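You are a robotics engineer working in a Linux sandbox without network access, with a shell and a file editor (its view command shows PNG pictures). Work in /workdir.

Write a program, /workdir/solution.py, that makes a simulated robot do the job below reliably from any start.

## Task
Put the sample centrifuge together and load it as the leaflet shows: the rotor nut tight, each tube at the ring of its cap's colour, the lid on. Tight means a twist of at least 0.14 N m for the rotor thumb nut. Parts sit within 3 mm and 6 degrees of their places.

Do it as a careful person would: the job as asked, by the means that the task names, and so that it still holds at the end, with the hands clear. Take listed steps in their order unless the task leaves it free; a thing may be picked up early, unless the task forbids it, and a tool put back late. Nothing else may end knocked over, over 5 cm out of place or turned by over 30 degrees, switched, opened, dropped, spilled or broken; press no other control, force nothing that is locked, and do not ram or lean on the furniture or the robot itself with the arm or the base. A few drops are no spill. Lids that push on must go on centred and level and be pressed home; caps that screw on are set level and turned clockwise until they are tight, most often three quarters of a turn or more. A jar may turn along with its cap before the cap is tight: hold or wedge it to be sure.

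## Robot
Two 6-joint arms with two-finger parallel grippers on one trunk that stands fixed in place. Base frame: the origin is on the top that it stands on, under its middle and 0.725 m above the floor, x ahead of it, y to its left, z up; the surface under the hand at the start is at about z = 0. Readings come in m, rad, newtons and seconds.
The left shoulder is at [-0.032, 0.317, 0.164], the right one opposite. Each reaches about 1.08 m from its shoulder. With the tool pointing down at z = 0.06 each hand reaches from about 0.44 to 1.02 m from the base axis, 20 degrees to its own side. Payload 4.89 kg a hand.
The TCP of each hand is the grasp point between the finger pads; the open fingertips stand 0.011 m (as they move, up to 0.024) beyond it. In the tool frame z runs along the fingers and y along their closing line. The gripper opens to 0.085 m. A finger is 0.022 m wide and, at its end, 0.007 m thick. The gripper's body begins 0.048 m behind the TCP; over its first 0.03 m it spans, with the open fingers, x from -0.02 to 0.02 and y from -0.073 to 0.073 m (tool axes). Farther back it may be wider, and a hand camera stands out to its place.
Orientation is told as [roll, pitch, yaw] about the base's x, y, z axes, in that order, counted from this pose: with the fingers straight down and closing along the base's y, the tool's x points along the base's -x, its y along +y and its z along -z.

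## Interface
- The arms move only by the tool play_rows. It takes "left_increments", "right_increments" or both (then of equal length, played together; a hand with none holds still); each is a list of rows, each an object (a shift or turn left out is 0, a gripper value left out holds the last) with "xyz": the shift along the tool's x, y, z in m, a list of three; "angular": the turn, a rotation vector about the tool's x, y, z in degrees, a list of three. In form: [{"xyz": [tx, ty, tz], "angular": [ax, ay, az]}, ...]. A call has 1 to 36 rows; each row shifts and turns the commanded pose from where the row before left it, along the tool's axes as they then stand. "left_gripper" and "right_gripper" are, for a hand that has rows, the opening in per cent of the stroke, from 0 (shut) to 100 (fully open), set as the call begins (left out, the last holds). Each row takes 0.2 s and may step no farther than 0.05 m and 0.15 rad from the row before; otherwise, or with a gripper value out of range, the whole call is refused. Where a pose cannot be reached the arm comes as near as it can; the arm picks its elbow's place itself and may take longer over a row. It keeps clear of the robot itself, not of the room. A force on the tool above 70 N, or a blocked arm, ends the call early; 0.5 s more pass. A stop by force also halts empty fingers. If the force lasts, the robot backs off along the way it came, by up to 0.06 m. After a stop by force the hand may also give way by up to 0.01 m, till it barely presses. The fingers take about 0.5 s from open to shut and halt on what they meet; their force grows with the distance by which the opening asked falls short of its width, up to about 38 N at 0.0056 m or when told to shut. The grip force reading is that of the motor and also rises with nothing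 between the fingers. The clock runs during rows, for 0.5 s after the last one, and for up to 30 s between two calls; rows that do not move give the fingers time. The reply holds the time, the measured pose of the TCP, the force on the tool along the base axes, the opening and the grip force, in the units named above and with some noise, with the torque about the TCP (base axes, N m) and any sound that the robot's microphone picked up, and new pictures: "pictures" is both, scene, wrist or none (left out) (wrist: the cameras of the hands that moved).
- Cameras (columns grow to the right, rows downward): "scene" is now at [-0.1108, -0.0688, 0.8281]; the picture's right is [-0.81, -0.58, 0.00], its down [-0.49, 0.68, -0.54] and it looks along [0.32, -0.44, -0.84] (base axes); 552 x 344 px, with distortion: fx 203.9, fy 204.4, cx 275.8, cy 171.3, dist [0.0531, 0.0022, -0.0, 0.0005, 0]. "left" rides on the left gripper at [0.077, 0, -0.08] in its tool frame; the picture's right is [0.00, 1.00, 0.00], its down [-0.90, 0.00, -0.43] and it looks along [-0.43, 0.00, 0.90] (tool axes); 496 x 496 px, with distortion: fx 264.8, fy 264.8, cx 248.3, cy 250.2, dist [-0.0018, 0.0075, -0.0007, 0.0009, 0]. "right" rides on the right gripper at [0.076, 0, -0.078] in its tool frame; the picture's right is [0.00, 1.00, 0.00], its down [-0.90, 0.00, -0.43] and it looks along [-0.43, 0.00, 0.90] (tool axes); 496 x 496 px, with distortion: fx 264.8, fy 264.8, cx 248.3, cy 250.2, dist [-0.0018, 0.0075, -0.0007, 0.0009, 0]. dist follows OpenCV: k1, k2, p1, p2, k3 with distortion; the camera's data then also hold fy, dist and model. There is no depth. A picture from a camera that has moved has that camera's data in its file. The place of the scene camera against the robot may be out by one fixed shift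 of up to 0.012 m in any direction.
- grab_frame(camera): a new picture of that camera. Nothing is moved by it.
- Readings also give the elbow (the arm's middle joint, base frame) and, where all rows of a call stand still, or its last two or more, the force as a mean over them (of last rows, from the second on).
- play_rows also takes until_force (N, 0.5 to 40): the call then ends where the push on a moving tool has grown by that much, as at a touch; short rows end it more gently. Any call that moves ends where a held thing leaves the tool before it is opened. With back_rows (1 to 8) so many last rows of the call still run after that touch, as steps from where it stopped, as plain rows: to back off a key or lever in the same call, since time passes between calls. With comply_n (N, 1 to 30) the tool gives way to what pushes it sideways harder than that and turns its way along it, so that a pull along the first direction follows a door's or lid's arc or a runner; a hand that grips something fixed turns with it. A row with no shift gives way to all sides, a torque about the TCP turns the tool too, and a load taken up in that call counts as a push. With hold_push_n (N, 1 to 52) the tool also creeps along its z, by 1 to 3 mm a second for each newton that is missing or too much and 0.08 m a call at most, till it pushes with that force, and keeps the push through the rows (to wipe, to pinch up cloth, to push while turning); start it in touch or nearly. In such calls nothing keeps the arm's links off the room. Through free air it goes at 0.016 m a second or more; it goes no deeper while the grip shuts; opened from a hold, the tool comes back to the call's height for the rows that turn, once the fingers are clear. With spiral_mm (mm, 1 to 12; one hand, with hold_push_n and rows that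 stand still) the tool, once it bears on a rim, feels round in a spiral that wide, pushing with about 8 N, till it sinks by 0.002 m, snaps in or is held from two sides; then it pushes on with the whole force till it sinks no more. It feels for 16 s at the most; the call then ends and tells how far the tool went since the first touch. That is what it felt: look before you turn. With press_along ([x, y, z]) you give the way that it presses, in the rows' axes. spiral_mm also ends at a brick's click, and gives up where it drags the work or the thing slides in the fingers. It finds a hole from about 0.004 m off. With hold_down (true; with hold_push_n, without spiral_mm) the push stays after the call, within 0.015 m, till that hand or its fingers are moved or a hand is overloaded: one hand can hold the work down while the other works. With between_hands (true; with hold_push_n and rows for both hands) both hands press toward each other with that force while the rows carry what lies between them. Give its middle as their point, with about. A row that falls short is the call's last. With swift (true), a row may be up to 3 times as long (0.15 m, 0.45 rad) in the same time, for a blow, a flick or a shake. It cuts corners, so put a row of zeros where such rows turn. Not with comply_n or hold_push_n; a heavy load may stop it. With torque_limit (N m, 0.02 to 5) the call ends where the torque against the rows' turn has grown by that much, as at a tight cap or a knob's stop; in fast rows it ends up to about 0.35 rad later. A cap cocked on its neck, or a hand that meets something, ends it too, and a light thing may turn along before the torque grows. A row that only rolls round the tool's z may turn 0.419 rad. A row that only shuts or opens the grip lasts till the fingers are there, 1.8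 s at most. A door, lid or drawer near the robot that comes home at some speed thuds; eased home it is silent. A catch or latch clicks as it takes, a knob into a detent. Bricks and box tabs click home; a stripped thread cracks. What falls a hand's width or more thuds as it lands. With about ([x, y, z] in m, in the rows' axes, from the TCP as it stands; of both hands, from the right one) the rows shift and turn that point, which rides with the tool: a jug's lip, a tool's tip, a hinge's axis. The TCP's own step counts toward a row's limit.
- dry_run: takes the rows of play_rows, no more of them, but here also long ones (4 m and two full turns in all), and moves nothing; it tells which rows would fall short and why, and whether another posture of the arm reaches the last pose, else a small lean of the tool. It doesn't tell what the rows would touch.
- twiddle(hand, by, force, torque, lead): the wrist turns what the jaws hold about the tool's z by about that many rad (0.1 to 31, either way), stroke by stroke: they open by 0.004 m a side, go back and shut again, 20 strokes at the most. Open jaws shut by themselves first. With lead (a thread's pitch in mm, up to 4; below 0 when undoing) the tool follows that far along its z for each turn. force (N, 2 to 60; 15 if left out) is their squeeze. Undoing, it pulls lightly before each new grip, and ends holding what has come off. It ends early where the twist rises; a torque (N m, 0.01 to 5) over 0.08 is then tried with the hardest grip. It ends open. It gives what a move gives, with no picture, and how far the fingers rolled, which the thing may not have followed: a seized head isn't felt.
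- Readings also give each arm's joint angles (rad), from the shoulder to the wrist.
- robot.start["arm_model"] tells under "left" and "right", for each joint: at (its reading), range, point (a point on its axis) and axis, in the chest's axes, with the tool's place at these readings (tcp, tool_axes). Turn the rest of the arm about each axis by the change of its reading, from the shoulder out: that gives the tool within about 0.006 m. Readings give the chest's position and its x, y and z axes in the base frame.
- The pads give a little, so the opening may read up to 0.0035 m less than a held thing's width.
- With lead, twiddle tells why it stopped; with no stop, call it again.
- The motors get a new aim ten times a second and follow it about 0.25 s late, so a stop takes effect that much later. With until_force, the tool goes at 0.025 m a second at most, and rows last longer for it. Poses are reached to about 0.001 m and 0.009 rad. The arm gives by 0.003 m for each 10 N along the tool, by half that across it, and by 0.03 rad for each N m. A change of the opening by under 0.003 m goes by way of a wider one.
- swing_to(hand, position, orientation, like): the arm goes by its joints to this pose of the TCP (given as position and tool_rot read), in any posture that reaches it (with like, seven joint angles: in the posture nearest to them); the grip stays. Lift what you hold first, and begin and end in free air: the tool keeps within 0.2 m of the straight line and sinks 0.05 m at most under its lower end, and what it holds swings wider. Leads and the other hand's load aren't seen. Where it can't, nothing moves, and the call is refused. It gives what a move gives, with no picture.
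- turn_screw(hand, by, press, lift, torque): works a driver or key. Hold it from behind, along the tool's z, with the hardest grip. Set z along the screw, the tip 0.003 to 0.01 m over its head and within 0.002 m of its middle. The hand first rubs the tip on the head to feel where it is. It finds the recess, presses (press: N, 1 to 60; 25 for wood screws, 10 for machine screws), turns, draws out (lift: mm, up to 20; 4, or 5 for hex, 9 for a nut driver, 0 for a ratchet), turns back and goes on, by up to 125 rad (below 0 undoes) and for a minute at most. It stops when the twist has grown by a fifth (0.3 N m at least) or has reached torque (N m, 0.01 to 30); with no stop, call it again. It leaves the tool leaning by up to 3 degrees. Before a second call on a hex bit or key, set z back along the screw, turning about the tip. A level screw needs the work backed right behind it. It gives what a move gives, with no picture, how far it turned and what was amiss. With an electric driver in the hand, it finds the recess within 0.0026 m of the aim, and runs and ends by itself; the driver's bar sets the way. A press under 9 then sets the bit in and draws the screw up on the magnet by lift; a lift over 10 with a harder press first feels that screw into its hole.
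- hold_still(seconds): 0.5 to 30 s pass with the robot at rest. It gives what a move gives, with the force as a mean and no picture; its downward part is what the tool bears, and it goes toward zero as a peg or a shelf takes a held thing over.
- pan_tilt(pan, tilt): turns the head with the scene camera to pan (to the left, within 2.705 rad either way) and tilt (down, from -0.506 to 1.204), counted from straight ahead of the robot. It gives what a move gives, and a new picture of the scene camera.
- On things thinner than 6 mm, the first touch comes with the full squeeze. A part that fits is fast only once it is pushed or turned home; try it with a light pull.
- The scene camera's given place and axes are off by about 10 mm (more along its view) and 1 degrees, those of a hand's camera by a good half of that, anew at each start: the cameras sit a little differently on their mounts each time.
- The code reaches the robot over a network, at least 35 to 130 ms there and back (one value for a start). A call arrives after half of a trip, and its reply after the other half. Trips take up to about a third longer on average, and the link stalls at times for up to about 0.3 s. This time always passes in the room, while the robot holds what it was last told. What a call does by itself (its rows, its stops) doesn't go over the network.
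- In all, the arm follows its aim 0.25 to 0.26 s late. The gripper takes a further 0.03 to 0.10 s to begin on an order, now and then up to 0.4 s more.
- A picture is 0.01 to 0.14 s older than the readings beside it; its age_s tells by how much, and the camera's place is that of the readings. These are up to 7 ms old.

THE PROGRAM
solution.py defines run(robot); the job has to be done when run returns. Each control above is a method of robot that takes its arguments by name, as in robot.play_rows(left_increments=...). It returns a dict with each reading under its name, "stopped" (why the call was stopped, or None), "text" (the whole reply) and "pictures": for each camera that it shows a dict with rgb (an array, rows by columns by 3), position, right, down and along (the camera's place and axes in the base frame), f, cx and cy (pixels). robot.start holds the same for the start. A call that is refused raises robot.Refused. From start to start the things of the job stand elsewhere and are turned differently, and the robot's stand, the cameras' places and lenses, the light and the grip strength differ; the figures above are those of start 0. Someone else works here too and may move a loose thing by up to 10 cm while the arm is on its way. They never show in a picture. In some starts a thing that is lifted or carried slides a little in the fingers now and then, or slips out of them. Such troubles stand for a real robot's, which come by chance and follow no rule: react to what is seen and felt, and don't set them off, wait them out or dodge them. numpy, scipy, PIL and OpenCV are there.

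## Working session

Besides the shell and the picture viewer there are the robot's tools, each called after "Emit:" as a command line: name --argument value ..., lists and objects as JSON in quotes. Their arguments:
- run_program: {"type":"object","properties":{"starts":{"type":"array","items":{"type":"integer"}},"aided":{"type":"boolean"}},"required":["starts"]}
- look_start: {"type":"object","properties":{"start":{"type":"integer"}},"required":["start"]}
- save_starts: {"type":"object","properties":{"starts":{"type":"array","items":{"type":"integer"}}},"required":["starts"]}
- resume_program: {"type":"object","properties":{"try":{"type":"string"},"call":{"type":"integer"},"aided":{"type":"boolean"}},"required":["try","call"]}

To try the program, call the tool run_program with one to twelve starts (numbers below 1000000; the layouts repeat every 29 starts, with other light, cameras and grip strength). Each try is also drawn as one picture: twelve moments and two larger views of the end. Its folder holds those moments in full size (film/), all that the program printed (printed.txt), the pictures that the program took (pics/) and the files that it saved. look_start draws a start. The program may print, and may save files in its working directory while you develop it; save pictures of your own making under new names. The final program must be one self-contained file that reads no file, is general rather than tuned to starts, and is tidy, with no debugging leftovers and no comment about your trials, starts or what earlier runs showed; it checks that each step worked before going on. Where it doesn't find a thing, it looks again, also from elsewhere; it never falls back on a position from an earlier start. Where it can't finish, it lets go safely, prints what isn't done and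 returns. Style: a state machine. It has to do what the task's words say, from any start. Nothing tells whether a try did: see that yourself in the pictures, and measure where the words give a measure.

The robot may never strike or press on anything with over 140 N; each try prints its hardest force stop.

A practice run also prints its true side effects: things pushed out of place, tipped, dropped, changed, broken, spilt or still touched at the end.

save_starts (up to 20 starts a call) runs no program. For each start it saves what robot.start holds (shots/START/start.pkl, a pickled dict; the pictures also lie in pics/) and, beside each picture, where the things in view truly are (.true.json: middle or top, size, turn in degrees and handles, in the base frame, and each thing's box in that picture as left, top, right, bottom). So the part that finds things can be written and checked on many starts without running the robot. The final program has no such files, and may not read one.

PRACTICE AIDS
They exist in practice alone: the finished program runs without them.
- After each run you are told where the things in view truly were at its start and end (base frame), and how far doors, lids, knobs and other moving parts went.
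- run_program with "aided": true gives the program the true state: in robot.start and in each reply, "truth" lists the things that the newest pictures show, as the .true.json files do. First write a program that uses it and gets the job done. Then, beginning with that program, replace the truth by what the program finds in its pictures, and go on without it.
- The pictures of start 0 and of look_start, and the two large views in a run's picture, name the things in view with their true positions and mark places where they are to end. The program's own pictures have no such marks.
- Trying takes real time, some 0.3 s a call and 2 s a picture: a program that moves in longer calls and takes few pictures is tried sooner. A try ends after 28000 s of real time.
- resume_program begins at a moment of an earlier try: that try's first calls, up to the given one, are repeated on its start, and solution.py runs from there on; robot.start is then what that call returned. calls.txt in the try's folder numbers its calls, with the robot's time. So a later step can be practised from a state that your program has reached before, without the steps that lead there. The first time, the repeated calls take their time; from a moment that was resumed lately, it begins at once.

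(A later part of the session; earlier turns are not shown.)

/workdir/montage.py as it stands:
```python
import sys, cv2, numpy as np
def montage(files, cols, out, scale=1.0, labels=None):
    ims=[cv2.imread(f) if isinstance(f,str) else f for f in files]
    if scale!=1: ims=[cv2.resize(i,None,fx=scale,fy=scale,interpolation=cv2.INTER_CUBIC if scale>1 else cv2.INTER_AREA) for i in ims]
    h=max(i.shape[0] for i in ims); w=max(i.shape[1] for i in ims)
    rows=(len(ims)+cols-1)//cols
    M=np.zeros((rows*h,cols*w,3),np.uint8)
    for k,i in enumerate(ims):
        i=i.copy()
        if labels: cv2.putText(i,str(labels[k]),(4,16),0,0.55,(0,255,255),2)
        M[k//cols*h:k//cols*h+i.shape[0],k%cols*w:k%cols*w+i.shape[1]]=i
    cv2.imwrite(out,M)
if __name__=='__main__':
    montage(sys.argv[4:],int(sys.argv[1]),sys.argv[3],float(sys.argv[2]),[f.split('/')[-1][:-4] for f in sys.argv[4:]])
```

```bash
cd /workdir; cat src/h_job.py; cat dev/log.py dev/load.py dev/ed.py
```

```text
# ---------------------------------------------------------------- the job

class State(Enum):
    LOCATE = auto()
    CALIBRATE = auto()
    MEASURE = auto()
    SURVEY = auto()
    CHOOSE = auto()
    SEARCH = auto()
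    APPROACH = auto()
    GRIP = auto()
    SET_DOWN = auto()
    CARRY = auto()
    FIT = auto()
    TIGHTEN = auto()
    CHECK = auto()
    RECOVER = auto()
    FINISH = auto()
    END = auto()


class Step(NamedTuple):
    kind: Kind
    ring: int = 0

    def __str__(self):
        return f"{self.kind.name} {self.ring + 1}" if self.kind.count > 1 else self.kind.name


class Job:
    """The state machine. Each state is a method that returns the next state or raises Trouble."""
    PATIENCE = 8        # how often a state may come up within one step
    TWIST = 0.3         # N m for the nut, which needs 0.14

    def __init__(self, robot):
        self.room = Room()
        self.rig = Rig(robot, self.room)
        self.scout = Scout(self.rig)
        self.planner = Planner(self.scout)
        self.steps = [Step(kind, ring) for kind in KINDS[1:] for ring in range(kind.count)]
        self.visits = Counter()
        self.unseen = None
        self.calibrated = []
        self.rotor = None           # the rotor's place on the spindle
        self.ring_colours = []
        self.plan = None
        self.hand = None
        self.held = None            # the held part's place in the tool frame
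        self.goal = None
        self.lost_at = None
        self.failed = None          # the state in which the last trouble came up

    def run(self):
        state = State.LOCATE
        while state is not State.END:
            self.visits[state] += 1
            if self.visits[state] > self.PATIENCE:
                state = State.FINISH
            try:
                state = getattr(self, state.name.lower())()
            except (Trouble, self.rig.robot.Refused) as trouble:
                print(f"{state.name.lower()}: {trouble}")
                self.failed, state = state, State.END if state is State.FINISH else State.RECOVER
        print("Not done: " + ", ".join(map(str, self.steps)) if self.steps else "Done: the centrifuge is loaded and shut.")

    @property
    def kind(self):
        return self.steps[0].kind

    @property
    def colour(self):
        return self.ring_colours[self.steps[0].ring] if self.kind is TUBE else ""

    def seat(self):
        """Where the present step's part belongs."""
        kind, ring = self.steps[0]
        if kind is ROTOR:
            return Place.upright(self.room.base.xy, kind.sits, self.room.base.place.yaw)
        if kind in (BUCKET, TUBE):
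            return Place.upright(self.rotor.at(ring_middles()[ring]), kind.sits, self.rotor.yaw + RING_ANGLES[ring])
        return Place.upright(self.rotor.origin, kind.sits)

    def on_bench(self, thing):
        room = self.room
        return apart(thing.xy, room.base.xy) > 0.09 and thing.xy[0] < room.back - 0.1 and thing.xy[1] > room.wall

    def holds(self):
        return abs(self.rig.width(self.hand) - self.kind.width) < 0.005

    def take_up(self, held):
        self.held = held
        self.rig.loads[self.hand] = NO_BALLS if held is None else balls_of(self.kind, held)

    def let_go(self, slack=SLACK):
        self.rig.play(self.hand, [], self.kind.width + slack, rest=3)
        self.take_up(None)

    # getting to know the bench

    def locate(self):
        """Find the rotor and the centrifuge roughly, with the cameras as they are given."""
        room, scout, start = self.room, self.scout, self.rig.robot.start
        if self.unseen is None:
            walls = side_wall([self.rig.view_of("right", start)]), side_wall([View(start["pictures"]["scene"])])
            room.wall = walls[0] or (walls[1] or room.wall) + 0.03
        self.unseen = np.where(scout.cells[:, 1] < room.wall + 1.1, 1.0, 0.1)
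        found = {thing.kind: thing for thing in scout.search({BASE: 1, ROTOR: 1}, self.unseen, 10)}
        if len(found) < 2:
            raise Trouble("the centrifuge and its rotor were not both found")
        room.base, room.things = found[BASE], [found[ROTOR]]
        room.clutter, room.back = 0.11, room.base.xy[0] + 0.38
        return State.CALIBRATE

    def calibrate(self):
        """Calibrate both hand cameras; after three rounds one has to do."""
        for hand in HANDS:
            if hand not in self.calibrated and self.scout.calibrate(hand, self.room.things[0].place):
                self.calibrated.append(hand)
        if len(self.calibrated) < (2 if self.visits[State.CALIBRATE] < 3 else 1):
            raise Trouble("the pictures of the rotor do not agree")
        self.scout.hands = self.calibrated
        return State.MEASURE

    def measure(self):
        """Measure the spindle and the turn of its tang."""
        room, scout = self.room, self.scout
        fresh = self.visits[State.MEASURE] > 1 or self.plan is not None
        found = scout.search({BASE: 1}, scout.interest(room.base.xy, 0.15), 5, [] if fresh else scout.views)
        if not found:
            raise Trouble("the centrifuge was not found")
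        room.base = found[0]
        room.base.place = scout.spindle()
        room.back = room.base.xy[0] + 0.39
        room.wall = side_wall([view for view in scout.views if view.hand in scout.hands]) or room.base.xy[1] - 0.545
        self.rig.stops = None
        return State.CHOOSE if self.plan else State.SURVEY

    def survey(self):
        """Map all the parts, as things to take and as things to keep clear of."""
        room, scout = self.room, self.scout
        unseen = np.maximum(self.unseen, 0.15) * scout.interest(room.base.xy, 0.56)
        found = scout.search({kind: kind.count for kind in KINDS[1:]}, unseen, 12, scout.views, self.on_bench)
        room.things = []
        for thing in found:
            room.add(thing)
        room.clutter = 0.045
        self.visits.clear()
        return State.CHOOSE

    # taking a part

    def candidates(self):
        return [thing for thing in self.room.things if (thing.kind, thing.colour) == (self.kind, self.colour)]

    def choose(self):
        if not self.candidates():
            return State.SEARCH
        self.plan = self.planner.best(self.candidates(), self.seat())
        self.hand = self.plan.hand
        return State.APPROACH

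    def search(self):
        """Look for a missing part: round where it was last, then all over the bench."""
        room, scout = self.room, self.scout
        near = self.lost_at is not None and self.visits[State.SEARCH] % 2
        unseen = scout.interest(self.lost_at, 0.13) if near else scout.interest(room.base.xy, 0.6)

        def accept(thing):
            return thing.colour == self.colour and self.on_bench(thing)

        for thing in scout.search({self.kind: 1}, unseen, 4 if near else 10, accept=accept):
            room.add(thing)
        return State.CHOOSE

    def approach(self):
        """Look at the part from just before it. The hand goes in only if the part is where the plan has it."""
        _, hand, thing, pose, _ = self.plan
        thing.tries[hand] += 1
        view = self.rig.look_from(hand, backed_off(pose), thing.kind.width + SLACK, [pose, lifted(pose, thing.kind)])
        self.scout.note(view)
        place, self.lost_at = self.scout.spot(view, thing), thing.xy
        self.room.remove(thing)
        if place is None:
            return State.SEARCH
        moved, thing.place, thing.score = apart(place.origin, thing.xy), place, max(thing.score, 1.0)
        self.room.add(thing)
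        feasible = moved < 0.006 and list(self.planner.grips(hand, thing, [pose.pitch], [pose.yaw]))
        if not feasible:
            thing.tries[hand] -= 1
            return State.CHOOSE
        self.goal = feasible[0][1]
        return State.GRIP

    def grip(self):
        rig, hand, thing = self.rig, self.hand, self.plan.thing
        lag = (rig.aim[hand].origin - rig.pose(hand).p) * (0.8, 0.8, 0)
        if rig.slide(hand, self.goal.shifted(lag), 0.005, until_force=5, rest=1)["stopped"]:
            rig.slide(hand, backed_off(self.goal))
            raise Trouble(f"the fingers met something on their way to the {thing.kind.name}")
        before = rig.pose(hand)
        rig.play(hand, [], 0.0, rest=4)
        if not self.holds():
            self.let_go()
            rig.slide(hand, backed_off(self.goal))
            raise Trouble(f"the {thing.kind.name} was not between the fingers")
        self.room.remove(thing)
        self.take_up(held_as(thing, before._replace(p=rig.pose(hand).p)))
        if rig.slide(hand, lifted(self.goal, thing.kind), 0.015, rest=1)["stopped"] or not self.holds():
            raise Trouble(f"the {thing.kind.name} did not come up")
        self.visits[State.CARRY] = self.visits[State.FIT] = 0
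        return State.CARRY if self.plan.direct else State.SET_DOWN

    def look_at_load(self, poses, height):
        """Take the held part to this height over the first reachable of these poses, and measure how it sits."""
        for pose in poses:
            over = pose.shifted((height - self.held.carried_by(Place(pose.p, pose.axes)).origin[2]) * UP)
            try:
                view = self.rig.look_from(self.hand, over, then=[pose])
            except NoWay:
                continue
            if not self.holds():
                raise Trouble(f"the {self.kind.name} is no longer in the fingers")
            self.take_up(in_hand(view, self.kind, self.held))
            return pose, view
        raise NoWay(f"no way was found to put the {self.kind.name} down")

    def lower(self, pose, force):
        """Lower the hand till it touches or is just under this pose. Returns how far above the pose it is."""
        reply = self.rig.slide(self.hand, pose.shifted(-0.001 * UP), 0.003, until_force=force, rest=1)
        if not self.holds():
            raise Trouble(f"the {self.kind.name} is no longer in the fingers: {reply['stopped']}")
        return self.rig.pose(self.hand).p[2] - pose.p[2]

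    def set_down(self):
        """Stand the held part on the bench, to take it anew with a grip that serves at its seat."""
        rig, hand, kind = self.rig, self.hand, self.kind
        poses = self.planner.set_downs(hand, kind, self.held, self.seat())
        skipped = self.visits[State.SET_DOWN] - 1
        spot = self.held
        pose, _ = self.look_at_load(itertools.islice(poses, 3 * skipped, 3 * skipped + 8), 0.08)
        pose = put_pose(self.held, spot.carried_by(Place(pose.p, pose.axes)).origin, pose.yaw)
        rig.slide(hand, pose.shifted(0.05 * UP), 0.015)
        if self.lower(pose.shifted(-0.002 * UP), 3) > 0.008:
            raise Trouble("something lies where the part was to stand")
        place = self.held.carried_by(rig.frame(hand))
        self.let_go()
        self.room.add(Thing(kind, Place.upright(place.origin, 0.0, place.yaw), 1.0))
        rig.slide(hand, backed_off(rig.pose(hand)), 0.015)
        return State.CHOOSE

    # fitting a part

    def carry(self):
        """Bring the part over its seat, and measure both in one picture."""
        kind = self.kind
        fits = sorted(self.planner.fits(self.hand, kind, self.held, self.seat()), key=lambda each: each[0])
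        if kind is not TUBE and (not fits or self.visits[State.CARRY] > 3):
            return State.SET_DOWN
        retries = (self.visits[State.CARRY] - 1) % max(len(fits), 1)
        pose, view = self.look_at_load([pose for _, pose in fits[retries:] + fits[:retries]], CARRY_Z)
        if kind not in (ROTOR, LID):
            self.find_rotor(view)
        seat = self.seat()
        yaws = seat_yaws(kind, self.held, seat) if kind is ROTOR else [pose.yaw]
        self.goal = put_pose(self.held, seat.origin, min(yaws, key=lambda yaw: abs(wrap(yaw - pose.yaw))))
        if self.rig.gap(self.hand, self.goal, kind.width, skip=[self.room.base], low=True) < 0.002:
            raise Trouble(f"the {kind.name} sits too far askew in the fingers")
        return State.FIT

    def find_rotor(self, view):
        """Measure the mounted rotor anew; it has some play on the tang."""
        seen = max((fit([view], ROTOR, self.rotor.changed(np.array([0, 0, 0, 0, 0, turn])), (0.002, 0.002, 0, 0, 0, 0.03))
                    for turn in (0.0, 0.05, -0.05)), key=lambda each: each.match)
        if seen.match < 0.4:
            raise Trouble("the rotor does not show where it was")
        self.rotor = seen.place

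    def fit(self):
        """Lower the part onto its seat, feeling for the hole or the tang where it catches."""
        rig, hand, kind, goal = self.rig, self.hand, self.kind, self.goal
        goal = goal.shifted(rig.settle(hand, goal.shifted((kind.enters - kind.sits + 0.004) * UP), self.held.origin))
        if kind is BUCKET:
            pad_corner = goal.p[2] - TIP * math.cos(goal.pitch) - PAD * abs(math.sin(goal.pitch))
            goal = goal.shifted(max(0.0, ROTOR_TOP + 0.0025 - pad_corner) * UP)
        push = {"press_along": (-UP @ goal.axes).tolist(), "hold_push_n": 9}
        short = self.lower(goal, 7)
        for turn in (0.0, 0.0, 0.06, -0.06) if kind is ROTOR else (0.0,):
            if short > 0.004:
                if turn:
                    rig.slide(hand, put_pose(self.held, self.seat().origin + (short + 0.003) * UP, goal.yaw + turn), 0.003)
                rig.play(hand, [], rest=5, spiral_mm=3, **push)
                short = self.lower(rig.pose(hand).at_height(goal.p[2]), 7)
        if short > 0.004:
            raise Trouble(f"the {kind.name} stays {1000 * short:.0f} mm above its seat")
        if kind is LID:
            rig.play(hand, [], rest=6, **push)
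            rig.slide(hand, rig.pose(hand).at_height(goal.p[2] + short))
        self.let_go(0.012)
        rig.slide(hand, rig.pose(hand).shifted(0.075 * UP), 0.015)
        return State.TIGHTEN if kind is NUT else State.CHECK

    def tighten(self):
        """Spin the nut down with the wrist till it takes the twist."""
        rig = self.rig
        middle = point(self.rotor.origin, NUT_TIGHT + 0.0075 + TIP)
        turns = []
        for hand in self.scout.hands:
            gaps = [rig.gap(hand, Pose(middle, yaw), 0.05, skip=[self.room.base], low=True) for yaw in YAWS]
            turns += [(self.planner.strain(hand, Pose(middle, yaw), gap) + np.mean(np.less(gaps, 0)) * 3, hand, yaw)
                      for yaw, gap in zip(YAWS, gaps) if gap > Rig.SAFE]
        if not turns:
            raise Trouble("no hand reaches the nut")
        _, self.hand, yaw = min(turns)
        pose = Pose(middle, yaw)
        self.find_rotor(rig.look_from(self.hand, pose.shifted(0.07 * UP), NUT.width + SLACK, [pose]))
        pose = Pose(point(self.rotor.origin, middle[2]), yaw)
        pose = pose.shifted(rig.settle(self.hand, pose.shifted(0.025 * UP)))
        for _ in range(6):
            if rig.slide(self.hand, pose, 0.005, until_force=6)["stopped"]:
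                raise Trouble("the fingers met something beside the nut")
            reply = rig.call("twiddle", self.hand, hand=self.hand, by=25, force=15, torque=self.TWIST, lead=1.25)
            if "twist" in (reply["stopped"] or ""):
                rig.slide(self.hand, rig.pose(self.hand).shifted(0.07 * UP), 0.015)
                return State.CHECK
            pose = Pose(point(rig.pose(self.hand).p, middle[2]), rig.pose(self.hand).yaw)
        raise Trouble("the nut turns without getting tight")

    def check(self):
        """See in a picture that the part is home."""
        kind, seat = self.kind, self.seat()
        views = self.scout.views_over(self.hand, seat.at(kind.height * UP), self.visits[State.CHECK] > 1)
        if kind is ROTOR:
            home = self.check_rotor(views[0])
        else:
            self.find_rotor(views[0]) if kind is not LID else None
            seat = self.seat()
            home = is_home(views, kind, Place.upright(seat.origin, NUT_TIGHT) if kind is NUT else seat, self.colour)
        if not home:
            raise Trouble(f"the {kind.name} does not show in its place")
        if kind is LID:
            self.room.add(Thing(LID, seat, 1.0))
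        self.steps.pop(0)
        self.visits.clear()
        self.lost_at = None
        return State.CHOOSE if self.steps else State.FINISH

    def check_rotor(self, view):
        """Whether the rotor sits level and low on the spindle. Reads the colours of its rings."""
        for thing in find(view, ROTOR, self.room.base.xy, 0.01, ROTOR.sits)[:1]:
            seen = fit([view], ROTOR, thing.place, (0.002, 0.002, 0.004, 0.03, 0.03, 0.05))
            if seen.match > 0.6 and abs(seen.place.origin[2] - ROTOR.sits) < 0.003:
                self.rotor = Place.upright(seen.place.origin, ROTOR.sits, seen.place.yaw)
                rims = [band(view, self.rotor.at(middle), 0.0145, 0.0165) for middle in ring_middles()]
                shares = [[tinted(rim, colour).mean() for colour in COLOURS] for rim in rims]
                self.ring_colours = [COLOURS[index] for index in linear_sum_assignment(
                    np.repeat(shares, 2, axis=1), maximize=True)[1] // 2]
                return True
        return False

    # trouble and the end

    def rise(self):
        """Lift the working hand straight up, clear of what it was at."""
        rig, hand = self.rig, self.hand
        pose = rig.pose(hand)
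        lowest = min([pose.p[2] - TIP, *(placed(rig.loads[hand], pose)[:, 2] - 0.01)])
        for rise in np.arange(CARRY_Z - lowest, 0.0, -0.02):
            if rig.gap(hand, pose.shifted(rise * UP), rig.width(hand)) > Rig.SAFE:
                rig.slide(hand, pose.shifted(rise * UP), 0.015, rest=1)
                break

    def recover(self):
        """Get clear, see what the fingers hold, and take up the step again from there."""
        self.visits[State.RECOVER] -= 1
        if self.failed in (State.LOCATE, State.CALIBRATE):
            return State.LOCATE
        if self.failed in (State.MEASURE, State.SURVEY) or self.hand is None:
            return self.failed
        if self.failed is State.RECOVER:
            return State.FINISH
        dropped = self.held is not None and not self.holds()
        if dropped:
            self.lost_at = self.rig.pose(self.hand).p[:2]
            self.let_go()
        self.rise()
        if self.held is not None:
            return State.SET_DOWN if self.failed is State.SET_DOWN else State.CARRY
        if self.failed is State.TIGHTEN:
            return State.TIGHTEN
        if self.failed is State.CHECK and self.visits[State.CHECK] % 2:
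            return State.CHECK
        return State.SEARCH if dropped or self.failed is State.CHECK else State.CHOOSE

    def finish(self):
        """Put down what is still held, and take both hands clear."""
        rig = self.rig
        if self.held is not None:
            self.visits[State.SET_DOWN] = 1
            self.set_down()
        for hand in HANDS:
            if rig.pose(hand).p[2] < 0.33:
                for pose in itertools.islice(rig.rests_clear_of(hand, rig.balls(rig.other(hand))), 5):
                    path = rig.route(hand, pose, rig.width(hand), rig.balls(rig.other(hand)))
                    if path:
                        rig.follow(hand, path)
                        break
        return State.END


def run(robot):
    Job(robot).run()


import pickle, time, traceback
np.set_printoptions(precision=4, suppress=True, linewidth=200)
class Tap:
    def __init__(s, robot, out):
        s._r, s._out, s.n, s.start, s.Refused, s.t = robot, out, 0, robot.start, robot.Refused, 0
    def __getattr__(s, name):
        def call(**kw):
            rep = getattr(s._r, name)(**kw); s.n += 1; s.t = rep.get('time', s.t); s.last = rep
            h = kw.get('hand') or ('left' if 'left_increments' in kw else 'right')
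            odd = [l for l in rep['text'].split('\n') if not l.startswith(('left_', 'right_', 'chest', 'head', 'time', 'truth', 'left joints', 'right joints')) and 'picture' not in l[:40] and l.strip()]
            if any(w in ' '.join(odd) for w in ('leant', 'struck', 'thud', 'heard', 'sound', 'left the', 'blocked', 'above 70')): print(f'#{s.n}', ' | '.join(odd)[:140])
            opts = {k: v for k, v in kw.items() if not k.endswith('increments') and k not in ('pictures', 'press_along')}
            s._out.write(f"    #{s.n} {h[0]} {len(kw.get(h + '_increments', []))} {opts or ''} p{np.array(rep[h + '_position'])} r{np.round(rep[h + '_tool_rot'], 3)} w{rep[h + '_width']} F{rep[h + '_force']} e{np.round(1000 * (rep[h + '_position'] - s.rig.aim[h][0]), 1)} {' | '.join(odd)[:330]}\n")
            return rep
        return call
def run(robot):
    out = open('log.txt', 'w'); tap = Tap(robot, out); job = Job(tap); tap.rig = job.rig; views = []; now = {}
    def say(*a): out.write(' '.join(str(x) for x in a) + '\n'); out.flush()
    orig = job.rig.view_of
    def view_of(hand, reply):
        v = orig(hand, reply)
        views.append(dict(n=tap.n, hand=hand, tool=tuple(v.tool), opening=v.opening, mount=v.mount, state=now.get('state'), step=now.get('step'),
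                          held=None if job.held is None else tuple(job.held), rotor=None if job.rotor is None else tuple(job.rotor), truth=reply.get('truth'),
                          thing=job.plan and tuple(job.plan.thing.place), picture={k: x for k, x in v.picture.items() if k != 'rgb'}, screens=v.screens))
        return v
    job.rig.view_of = view_of
    def wrapped(name):
        f = getattr(job, name)
        def g():
            now['state'], now['step'] = name, str(job.steps[0]) if job.steps else ''
            say(f'{name.upper()} [{now["step"]}] #{tap.n} t={tap.t:.0f} cpu={time.process_time():.0f}')
            try: r = f()
            except Exception as e:
                say('  TROUBLE', e); raise
            if name in ('locate', 'measure', 'survey', 'search'):
                say('  wall', job.room.wall, 'base', job.room.base.place.origin, job.room.base.place.yaw, [(t.kind.name, t.colour, *np.round(t.xy, 3).tolist(), round(t.score, 2)) for t in job.room.things])
            if name == 'calibrate': say('  mounts', job.rig.mounts)
            if name == 'choose' and r is State.APPROACH: p = job.plan; say('  plan', round(p.cost, 2), p.hand, p.thing.xy, p.thing.colour, round(p.pose.yaw, 2), p.pose.pitch, p.direct)
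            return r
        return g
    for st in State:
        if st is not State.END: setattr(job, st.name.lower(), wrapped(st.name.lower()))
    G = globals(); fit0, in_hand0 = G['fit'], G['in_hand']
    def fit1(vs, kind, place, *a, **k):
        r = fit0(vs, kind, place, *a, **k)
        if now.get('state') in ('approach', 'carry', 'check', 'tighten') and not now.get('quiet'):
            say('  fit', kind.name, r.place.origin, 'd', np.round(1000 * (r.place.origin - place.origin), 1), 'yaw %.3f' % r.place.yaw, 'match %.2f shown %.2f' % (r.match, r.shown))
        return r
    def in_hand1(view, kind, held):
        now['quiet'] = True; r = in_hand0(view, kind, held); now['quiet'] = False
        m = fit0([view], kind, r.carried_by(Place(*view.tool)), np.zeros(6), reaches=(1.5,)).match
        say('  in_hand', kind.name, 'd', np.round(1000 * (r.origin - held.origin), 1), 'turn', np.round(Rotation.from_matrix(r.axes @ held.axes.T).as_rotvec(), 3), 'match %.2f' % m)
        return r
    G['fit'], G['in_hand'] = fit1, in_hand1
    try: job.run()
    except Exception: print(traceback.format_exc()[-900:])
    finally:
        G['fit'], G['in_hand'] = fit0, in_hand0
        say('END', tap.n, tap.t); print('calls', tap.n, 'time', tap.t, 'pics', len(views), 'cpu', round(time.process_time()))
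        pickle.dump(views, open('views.pkl', 'wb')); out.close()
import pickle,glob,sys,os
for f in sorted(glob.glob('/workdir/src/[a-z]*_*.py')): exec(compile(open(f).read(),f,'exec'))
sys.path.insert(0,'/workdir')
from montage import montage
np.set_printoptions(precision=4,suppress=True,linewidth=160)
def surveys():
    for f in sorted(glob.glob('/workdir/runs/00[89]_start*/log.pkl'),key=lambda f:int(f.split('start')[1].split('/')[0])):
        log,T,wall=pickle.load(open(f,'rb'))
        yield int(f.split('start')[1].split('/')[0]),[(h,View(p,None,tool,op)) for h,p,tool,op,tr in log],T,wall
def bgr(v): return np.clip((v.rgb if hasattr(v,'rgb') else v)[...,::-1]*128,0,255).astype(np.uint8)
def tried(run):
    d=glob.glob(f'/workdir/runs/{run}')[0]; out=[]
    files=sorted((f for f in glob.glob(d+'/pics/*.png') if not os.path.basename(f).startswith('000') and 'scene' not in f),key=lambda f:int(os.path.basename(f).split('_')[0]))
    ms=[m for m in pickle.load(open(d+'/views.pkl','rb')) if m['n']]
    for m,f in zip(ms,files[len(files)-len(ms):]):
        assert m['hand'] in os.path.basename(f)
        v=View(dict(m['picture'],rgb=cv2.imread(f)[...,::-1]),m['mount'],Place(*m['tool']),m['opening'],m['hand'],m['screens']); v.m=m; v.file=f; out.append(v)
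    return out
def draw(v,kind,place,im=None,col=(0,255,0),scale=1):
    im=cv2.resize(bgr(v),None,fx=scale,fy=scale,interpolation=cv2.INTER_CUBIC) if im is None else im
    pts,_=outline(kind,(v.eye-place.origin)@place.axes)
    for u in v.project(place.at(pts)): cv2.circle(im,tuple(np.rint((u+.5)*scale-.5).astype(int).tolist()),0 if scale<2 else 1,col,-1)
    return im
def sub(f,a,b,n=1):
    f='/workdir/src/'+f+'.py' if '/' not in f else f
    s=open(f).read(); assert a in s,(f,a); open(f,'w').write(s.replace(a,b) if n==0 else s.replace(a,b,n))
def between(f,a,b,new):
    f='/workdir/src/'+f+'.py' if '/' not in f else f
    s=open(f).read(); i=s.index(a); j=len(s) if b is None else s.index(b,i); open(f,'w').write(s[:i]+new+s[j:])
```

```bash
cd /workdir; cat runs/021_start3/printed.txt | cut -c1-200; grep -v "^    #" runs/021_start3/log.txt | cut -c1-220 | head -150
```

```text
check: the nut does not show in its place
carry: the right arm did not arrive: it fell short
fit: the bucket stays 11 mm above its seat
fit: the bucket stays 11 mm above its seat
Not done: bucket 5, bucket 6, tube 1, tube 2, tube 3, tube 4, tube 5, tube 6, lid
calls 229 time 1031.6 pics 83 cpu 175
LOCATE [rotor] #0 t=0 cpu=2
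  wall -0.5480000000000003 base [0.2336 0.0098 0.    ] 0.0 [('rotor', '', 0.181, 0.23, 1.11)]
CALIBRATE [rotor] #4 t=22 cpu=6
  mounts {'left': array([-0.0039,  0.0039, -0.0102,  0.001 , -0.0001, -0.0081]), 'right': array([ 0.0047, -0.0001,  0.0001,  0.0003,  0.0018, -0.0041])}
MEASURE [rotor] #18 t=89 cpu=15
  wall -0.5357554719867823 base [ 0.2291  0.0092 -0.0024] 1.5711010859254924 [('rotor', '', 0.181, 0.23, 1.11)]
SURVEY [rotor] #20 t=108 cpu=22
  wall -0.5357554719867823 base [ 0.2291  0.0092 -0.0024] 1.5711010859254924 [('rotor', '', 0.175, 0.232, 4.89), ('washer', '', 0.195, 0.431, 3.98), ('nut', '', 0.172, 0.365, 4.2), ('bucket', '', 0.198, -0.179, 2.08), ('
CHOOSE [rotor] #22 t=148 cpu=59
  plan 1.74 right [0.1746 0.2319]  1.05 0.0 True
APPROACH [rotor] #22 t=148 cpu=64
  fit rotor [ 0.1744  0.2324 -0.    ] d [-0.2  0.5 -0. ] yaw -1.491 match 0.98 shown 0.92
GRIP [rotor] #24 t=167 cpu=65
CARRY [rotor] #27 t=174 cpu=65
  in_hand rotor d [0.1 0.4 0.1] turn [-0.005  0.    -0.003] match 0.94
FIT [rotor] #28 t=178 cpu=66
CHECK [rotor] #35 t=195 cpu=66
  fit rotor [0.229  0.0092 0.103 ] d [-0.  -0.1 -0. ] yaw 1.570 match 0.96 shown 1.00
CHOOSE [washer] #36 t=196 cpu=66
  plan 10.49 left [0.1948 0.4312]  -0.26 0.6 False
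APPROACH [washer] #36 t=196 cpu=68
  fit washer [0.1958 0.4319 0.    ] d [ 0.  -0.2  0. ] yaw 0.000 match 1.00 shown 1.00
GRIP [washer] #38 t=208 cpu=70
SET_DOWN [washer] #41 t=216 cpu=70
  in_hand washer d [ 0.8  1.5 -1. ] turn [ 0.    -0.004  0.   ] match 1.00
CHOOSE [washer] #46 t=232 cpu=72
  plan 0.01 left [0.0759 0.1407]  -1.05 0.0 True
APPROACH [washer] #46 t=232 cpu=72
  fit washer [0.0766 0.1413 0.    ] d [-0.3  0.6  0. ] yaw 0.000 match 0.96 shown 1.00
GRIP [washer] #47 t=238 cpu=72
CARRY [washer] #50 t=245 cpu=72
  in_hand washer d [ 0.6 -0.2 -0.1] turn [-0.     0.002  0.   ] match 0.87
  fit rotor [0.23   0.0089 0.103 ] d [ 1.  -0.3  0. ] yaw 1.572 match 0.85 shown 0.88
  fit rotor [0.23   0.0089 0.103 ] d [ 1.  -0.3  0. ] yaw 1.573 match 0.86 shown 0.88
  fit rotor [0.23   0.0089 0.103 ] d [ 1.  -0.3  0. ] yaw 1.572 match 0.85 shown 0.88
FIT [washer] #51 t=248 cpu=73
CHECK [washer] #57 t=261 cpu=73
  fit rotor [0.2301 0.0088 0.103 ] d [ 0. -0.  0.] yaw 1.573 match 0.95 shown 1.00
  fit rotor [0.2301 0.0088 0.103 ] d [ 0. -0.  0.] yaw 1.573 match 0.95 shown 1.00
  fit rotor [0.2301 0.0088 0.103 ] d [ 0.1 -0.   0. ] yaw 1.573 match 0.95 shown 1.00
  fit washer [0.2305 0.0085 0.129 ] d [ 0.4 -0.3  0. ] yaw 0.000 match 0.68 shown 1.00
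CHOOSE [nut] #58 t=262 cpu=73
  plan 10.85 left [0.1723 0.3646]  -1.05 0.6 False
APPROACH [nut] #58 t=262 cpu=77
  fit nut [0.1732 0.3648 0.    ] d [-0.1  0.2  0. ] yaw 0.000 match 0.69 shown 1.00
GRIP [nut] #59 t=271 cpu=78
SET_DOWN [nut] #62 t=278 cpu=78
  in_hand nut d [ 0.4 -0.2 -0.3] turn [ 0.    -0.001  0.   ] match 0.71
CHOOSE [nut] #67 t=293 cpu=82
  plan 0.02 right [0.1815 0.2   ]  1.05 0.0 True
APPROACH [nut] #67 t=293 cpu=84
  fit nut [0.1794 0.1996 0.    ] d [-0.2  0.5  0. ] yaw 0.000 match 0.72 shown 1.00
GRIP [nut] #69 t=304 cpu=86
CARRY [nut] #72 t=312 cpu=86
  in_hand nut d [-2.6  0.2  2.5] turn [ 0.001  0.03  -0.   ] match 0.78
  fit rotor [0.2288 0.0091 0.103 ] d [-1.2  0.3  0. ] yaw 1.570 match 0.91 shown 0.92
  fit rotor [0.2288 0.0091 0.103 ] d [-1.2  0.3  0. ] yaw 1.571 match 0.91 shown 0.92
  fit rotor [0.2288 0.0091 0.103 ] d [-1.2  0.3  0. ] yaw 1.570 match 0.91 shown 0.92
FIT [nut] #73 t=315 cpu=87
TIGHTEN [nut] #82 t=332 cpu=87
  fit rotor [0.23   0.0086 0.103 ] d [ 1.2 -0.5  0. ] yaw 1.573 match 0.89 shown 0.99
  fit rotor [0.23   0.0086 0.103 ] d [ 1.2 -0.6  0. ] yaw 1.573 match 0.89 shown 0.99
  fit rotor [0.23   0.0086 0.103 ] d [ 1.2 -0.5  0. ] yaw 1.573 match 0.88 shown 0.99
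CHECK [nut] #95 t=514 cpu=89
  fit rotor [0.2299 0.0088 0.103 ] d [-0.1  0.2  0. ] yaw 1.573 match 0.92 shown 1.00
  fit rotor [0.2299 0.0088 0.103 ] d [-0.1  0.2  0. ] yaw 1.573 match 0.92 shown 1.00
  fit rotor [0.2299 0.0088 0.103 ] d [-0.1  0.2  0. ] yaw 1.573 match 0.92 shown 1.00
  fit nut [0.2298 0.0088 0.138 ] d [-0.1  0.   0. ] yaw 0.000 match 0.42 shown 1.00
  TROUBLE the nut does not show in its place
RECOVER [nut] #96 t=515 cpu=89
CHECK [nut] #96 t=515 cpu=89
  fit rotor [0.23   0.0087 0.103 ] d [ 0.1 -0.1  0. ] yaw 1.573 match 0.93 shown 1.00
  fit rotor [0.23   0.0087 0.103 ] d [ 0.1 -0.1  0. ] yaw 1.573 match 0.94 shown 1.00
  fit rotor [0.23   0.0087 0.103 ] d [ 0.1 -0.1  0. ] yaw 1.573 match 0.94 shown 1.00
  fit nut [0.2299 0.0094 0.138 ] d [-0.1  0.7  0. ] yaw 0.000 match 0.58 shown 1.00
CHOOSE [bucket 1] #98 t=524 cpu=89
  plan 1.43 left [ 0.198  -0.1794]  -1.05 0.0 True
APPROACH [bucket 1] #98 t=524 cpu=93
  fit bucket [ 0.1988 -0.1795  0.    ] d [-0.   0.1  0. ] yaw 0.000 match 0.62 shown 1.00
GRIP [bucket 1] #100 t=534 cpu=94
CARRY [bucket 1] #103 t=541 cpu=94
  in_hand bucket d [0.6 1.4 0.9] turn [ 0.001 -0.01   0.   ] match 0.96
  fit rotor [0.2298 0.0083 0.103 ] d [-0.3 -0.4  0. ] yaw 1.573 match 0.96 shown 1.00
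  fit rotor [0.2298 0.0083 0.103 ] d [-0.3 -0.4  0. ] yaw 1.573 match 0.96 shown 1.00
  fit rotor [0.2298 0.0083 0.103 ] d [-0.3 -0.4  0. ] yaw 1.573 match 0.96 shown 1.00
FIT [bucket 1] #104 t=546 cpu=94
CHECK [bucket 1] #111 t=566 cpu=94
  fit rotor [0.2303 0.0085 0.103 ] d [0.5 0.1 0. ] yaw 1.559 match 0.95 shown 1.00
  fit rotor [0.2303 0.0085 0.103 ] d [0.5 0.1 0. ] yaw 1.559 match 0.95 shown 1.00
  fit rotor [0.2303 0.0085 0.103 ] d [0.5 0.1 0. ] yaw 1.559 match 0.94 shown 1.00
  fit bucket [0.1838 0.0087 0.0575] d [ 0.4 -0.4  0. ] yaw 3.130 match 0.85 shown 1.00
CHOOSE [bucket 2] #112 t=568 cpu=94
  plan 1.29 right [ 0.3654 -0.2364]  0.26 0.0 True
APPROACH [bucket 2] #112 t=568 cpu=97
  fit bucket [ 0.3653 -0.2358  0.    ] d [ 0.1 -0.2  0. ] yaw 0.000 match 0.85 shown 1.00
GRIP [bucket 2] #113 t=573 cpu=97
CARRY [bucket 2] #116 t=580 cpu=97
  in_hand bucket d [ 0.7 -0.2 -0.6] turn [-0.001  0.015 -0.   ] match 0.71
  fit rotor [0.2294 0.0093 0.103 ] d [-0.9  0.8  0. ] yaw 1.557 match 0.94 shown 1.00
  fit rotor [0.2294 0.0093 0.103 ] d [-0.9  0.8  0. ] yaw 1.557 match 0.94 shown 1.00
  fit rotor [0.2294 0.0093 0.103 ] d [-0.9  0.8  0. ] yaw 1.557 match 0.94 shown 1.00
FIT [bucket 2] #118 t=589 cpu=99
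CHECK [bucket 2] #125 t=605 cpu=99
  fit rotor [0.2294 0.0092 0.103 ] d [ 0.1 -0.1  0. ] yaw 1.544 match 0.93 shown 1.00
  fit rotor [0.2294 0.0092 0.103 ] d [ 0.  -0.1  0. ] yaw 1.545 match 0.94 shown 1.00
  fit rotor [0.2294 0.0092 0.103 ] d [ 0.1 -0.1  0. ] yaw 1.544 match 0.94 shown 1.00
  fit bucket [0.277  0.0085 0.0575] d [0.6 0.6 0. ] yaw -0.026 match 0.79 shown 1.00
CHOOSE [bucket 3] #126 t=606 cpu=99
  plan 3.36 left [ 0.2026 -0.2991]  -1.31 0.0 True
APPROACH [bucket 3] #126 t=606 cpu=101
  fit bucket [ 0.2029 -0.2991  0.    ] d [-0.5  0.2  0. ] yaw 0.000 match 0.76 shown 1.00
GRIP [bucket 3] #128 t=614 cpu=102
CARRY [bucket 3] #131 t=621 cpu=102
  in_hand bucket d [0.9 1.  1.4] turn [-0.016 -0.004 -0.   ] match 0.85
  fit rotor [0.2301 0.0084 0.103 ] d [ 0.7 -0.8  0. ] yaw 1.546 match 0.90 shown 1.00
  fit rotor [0.2301 0.0084 0.103 ] d [ 0.7 -0.8  0. ] yaw 1.546 match 0.90 shown 1.00
  fit rotor [0.2301 0.0084 0.103 ] d [ 0.7 -0.8  0. ] yaw 1.546 match 0.90 shown 1.00
FIT [bucket 3] #133 t=630 cpu=103
CHECK [bucket 3] #142 t=665 cpu=104
  fit rotor [0.2301 0.0084 0.103 ] d [ 0. -0.  0.] yaw 1.579 match 0.88 shown 1.00
  fit rotor [0.2301 0.0084 0.103 ] d [ 0. -0.  0.] yaw 1.579 match 0.88 shown 1.00
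  fit rotor [0.2301 0.0084 0.103 ] d [-0. -0.  0.] yaw 1.489 match 0.37 shown 1.00
  fit bucket [0.2063 0.0491 0.0575] d [-0.   0.3  0. ] yaw 2.103 match 0.47 shown 1.00
CHOOSE [bucket 4] #143 t=666 cpu=104
  plan 3.57 left [ 0.4056 -0.3671]  -0.79 0.0 True
APPROACH [bucket 4] #143 t=666 cpu=105
  fit bucket [ 0.4064 -0.367   0.    ] d [0.  0.2 0. ] yaw 0.000 match 0.70 shown 1.00
GRIP [bucket 4] #144 t=674 cpu=106
CARRY [bucket 4] #147 t=680 cpu=106
  in_hand bucket d [-0.9  0.2 -0.1] turn [-0.003 -0.003 -0.   ] match 0.67
  fit rotor [0.2304 0.0084 0.103 ] d [0.3 0.  0. ] yaw 1.579 match 0.90 shown 1.00
  fit rotor [0.2304 0.0084 0.103 ] d [0.3 0.  0. ] yaw 1.579 match 0.89 shown 1.00
  fit rotor [0.2304 0.0084 0.103 ] d [0.3 0.  0. ] yaw 1.579 match 0.90 shown 1.00
FIT [bucket 4] #148 t=684 cpu=108
CHECK [bucket 4] #153 t=698 cpu=108
  fit rotor [0.23   0.0095 0.103 ] d [-0.4  1.1  0. ] yaw 1.553 match 0.90 shown 1.00
  fit rotor [0.2301 0.0092 0.103 ] d [-0.4  0.8  0. ] yaw 1.602 match 0.37 shown 1.00
  fit rotor [0.23   0.0095 0.103 ] d [-0.4  1.1  0. ] yaw 1.553 match 0.90 shown 1.00
  fit bucket [ 0.2524 -0.0322  0.0575] d [-0.4 -0.5  0. ] yaw -1.065 match 0.73 shown 1.00
CHOOSE [bucket 5] #154 t=699 cpu=108
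  plan 5.32 right [ 0.2208 -0.3971]  0.79 0.26 True
APPROACH [bucket 5] #154 t=699 cpu=111
  fit bucket [ 0.2205 -0.3957  0.    ] d [-0.1 -0.4  0. ] yaw 0.000 match 0.65 shown 1.00
GRIP [bucket 5] #155 t=706 cpu=111
CARRY [bucket 5] #158 t=712 cpu=111
  TROUBLE the right arm did not arrive: it fell short
RECOVER [bucket 5] #160 t=719 cpu=112
CARRY [bucket 5] #161 t=721 cpu=112
  in_hand bucket d [ 0.6 -0.1  0.3] turn [-0.001  0.004 -0.   ] match 0.13
  fit rotor [0.229  0.0096 0.103 ] d [-1.   0.2  0. ] yaw 1.548 match 0.54 shown 0.58
```

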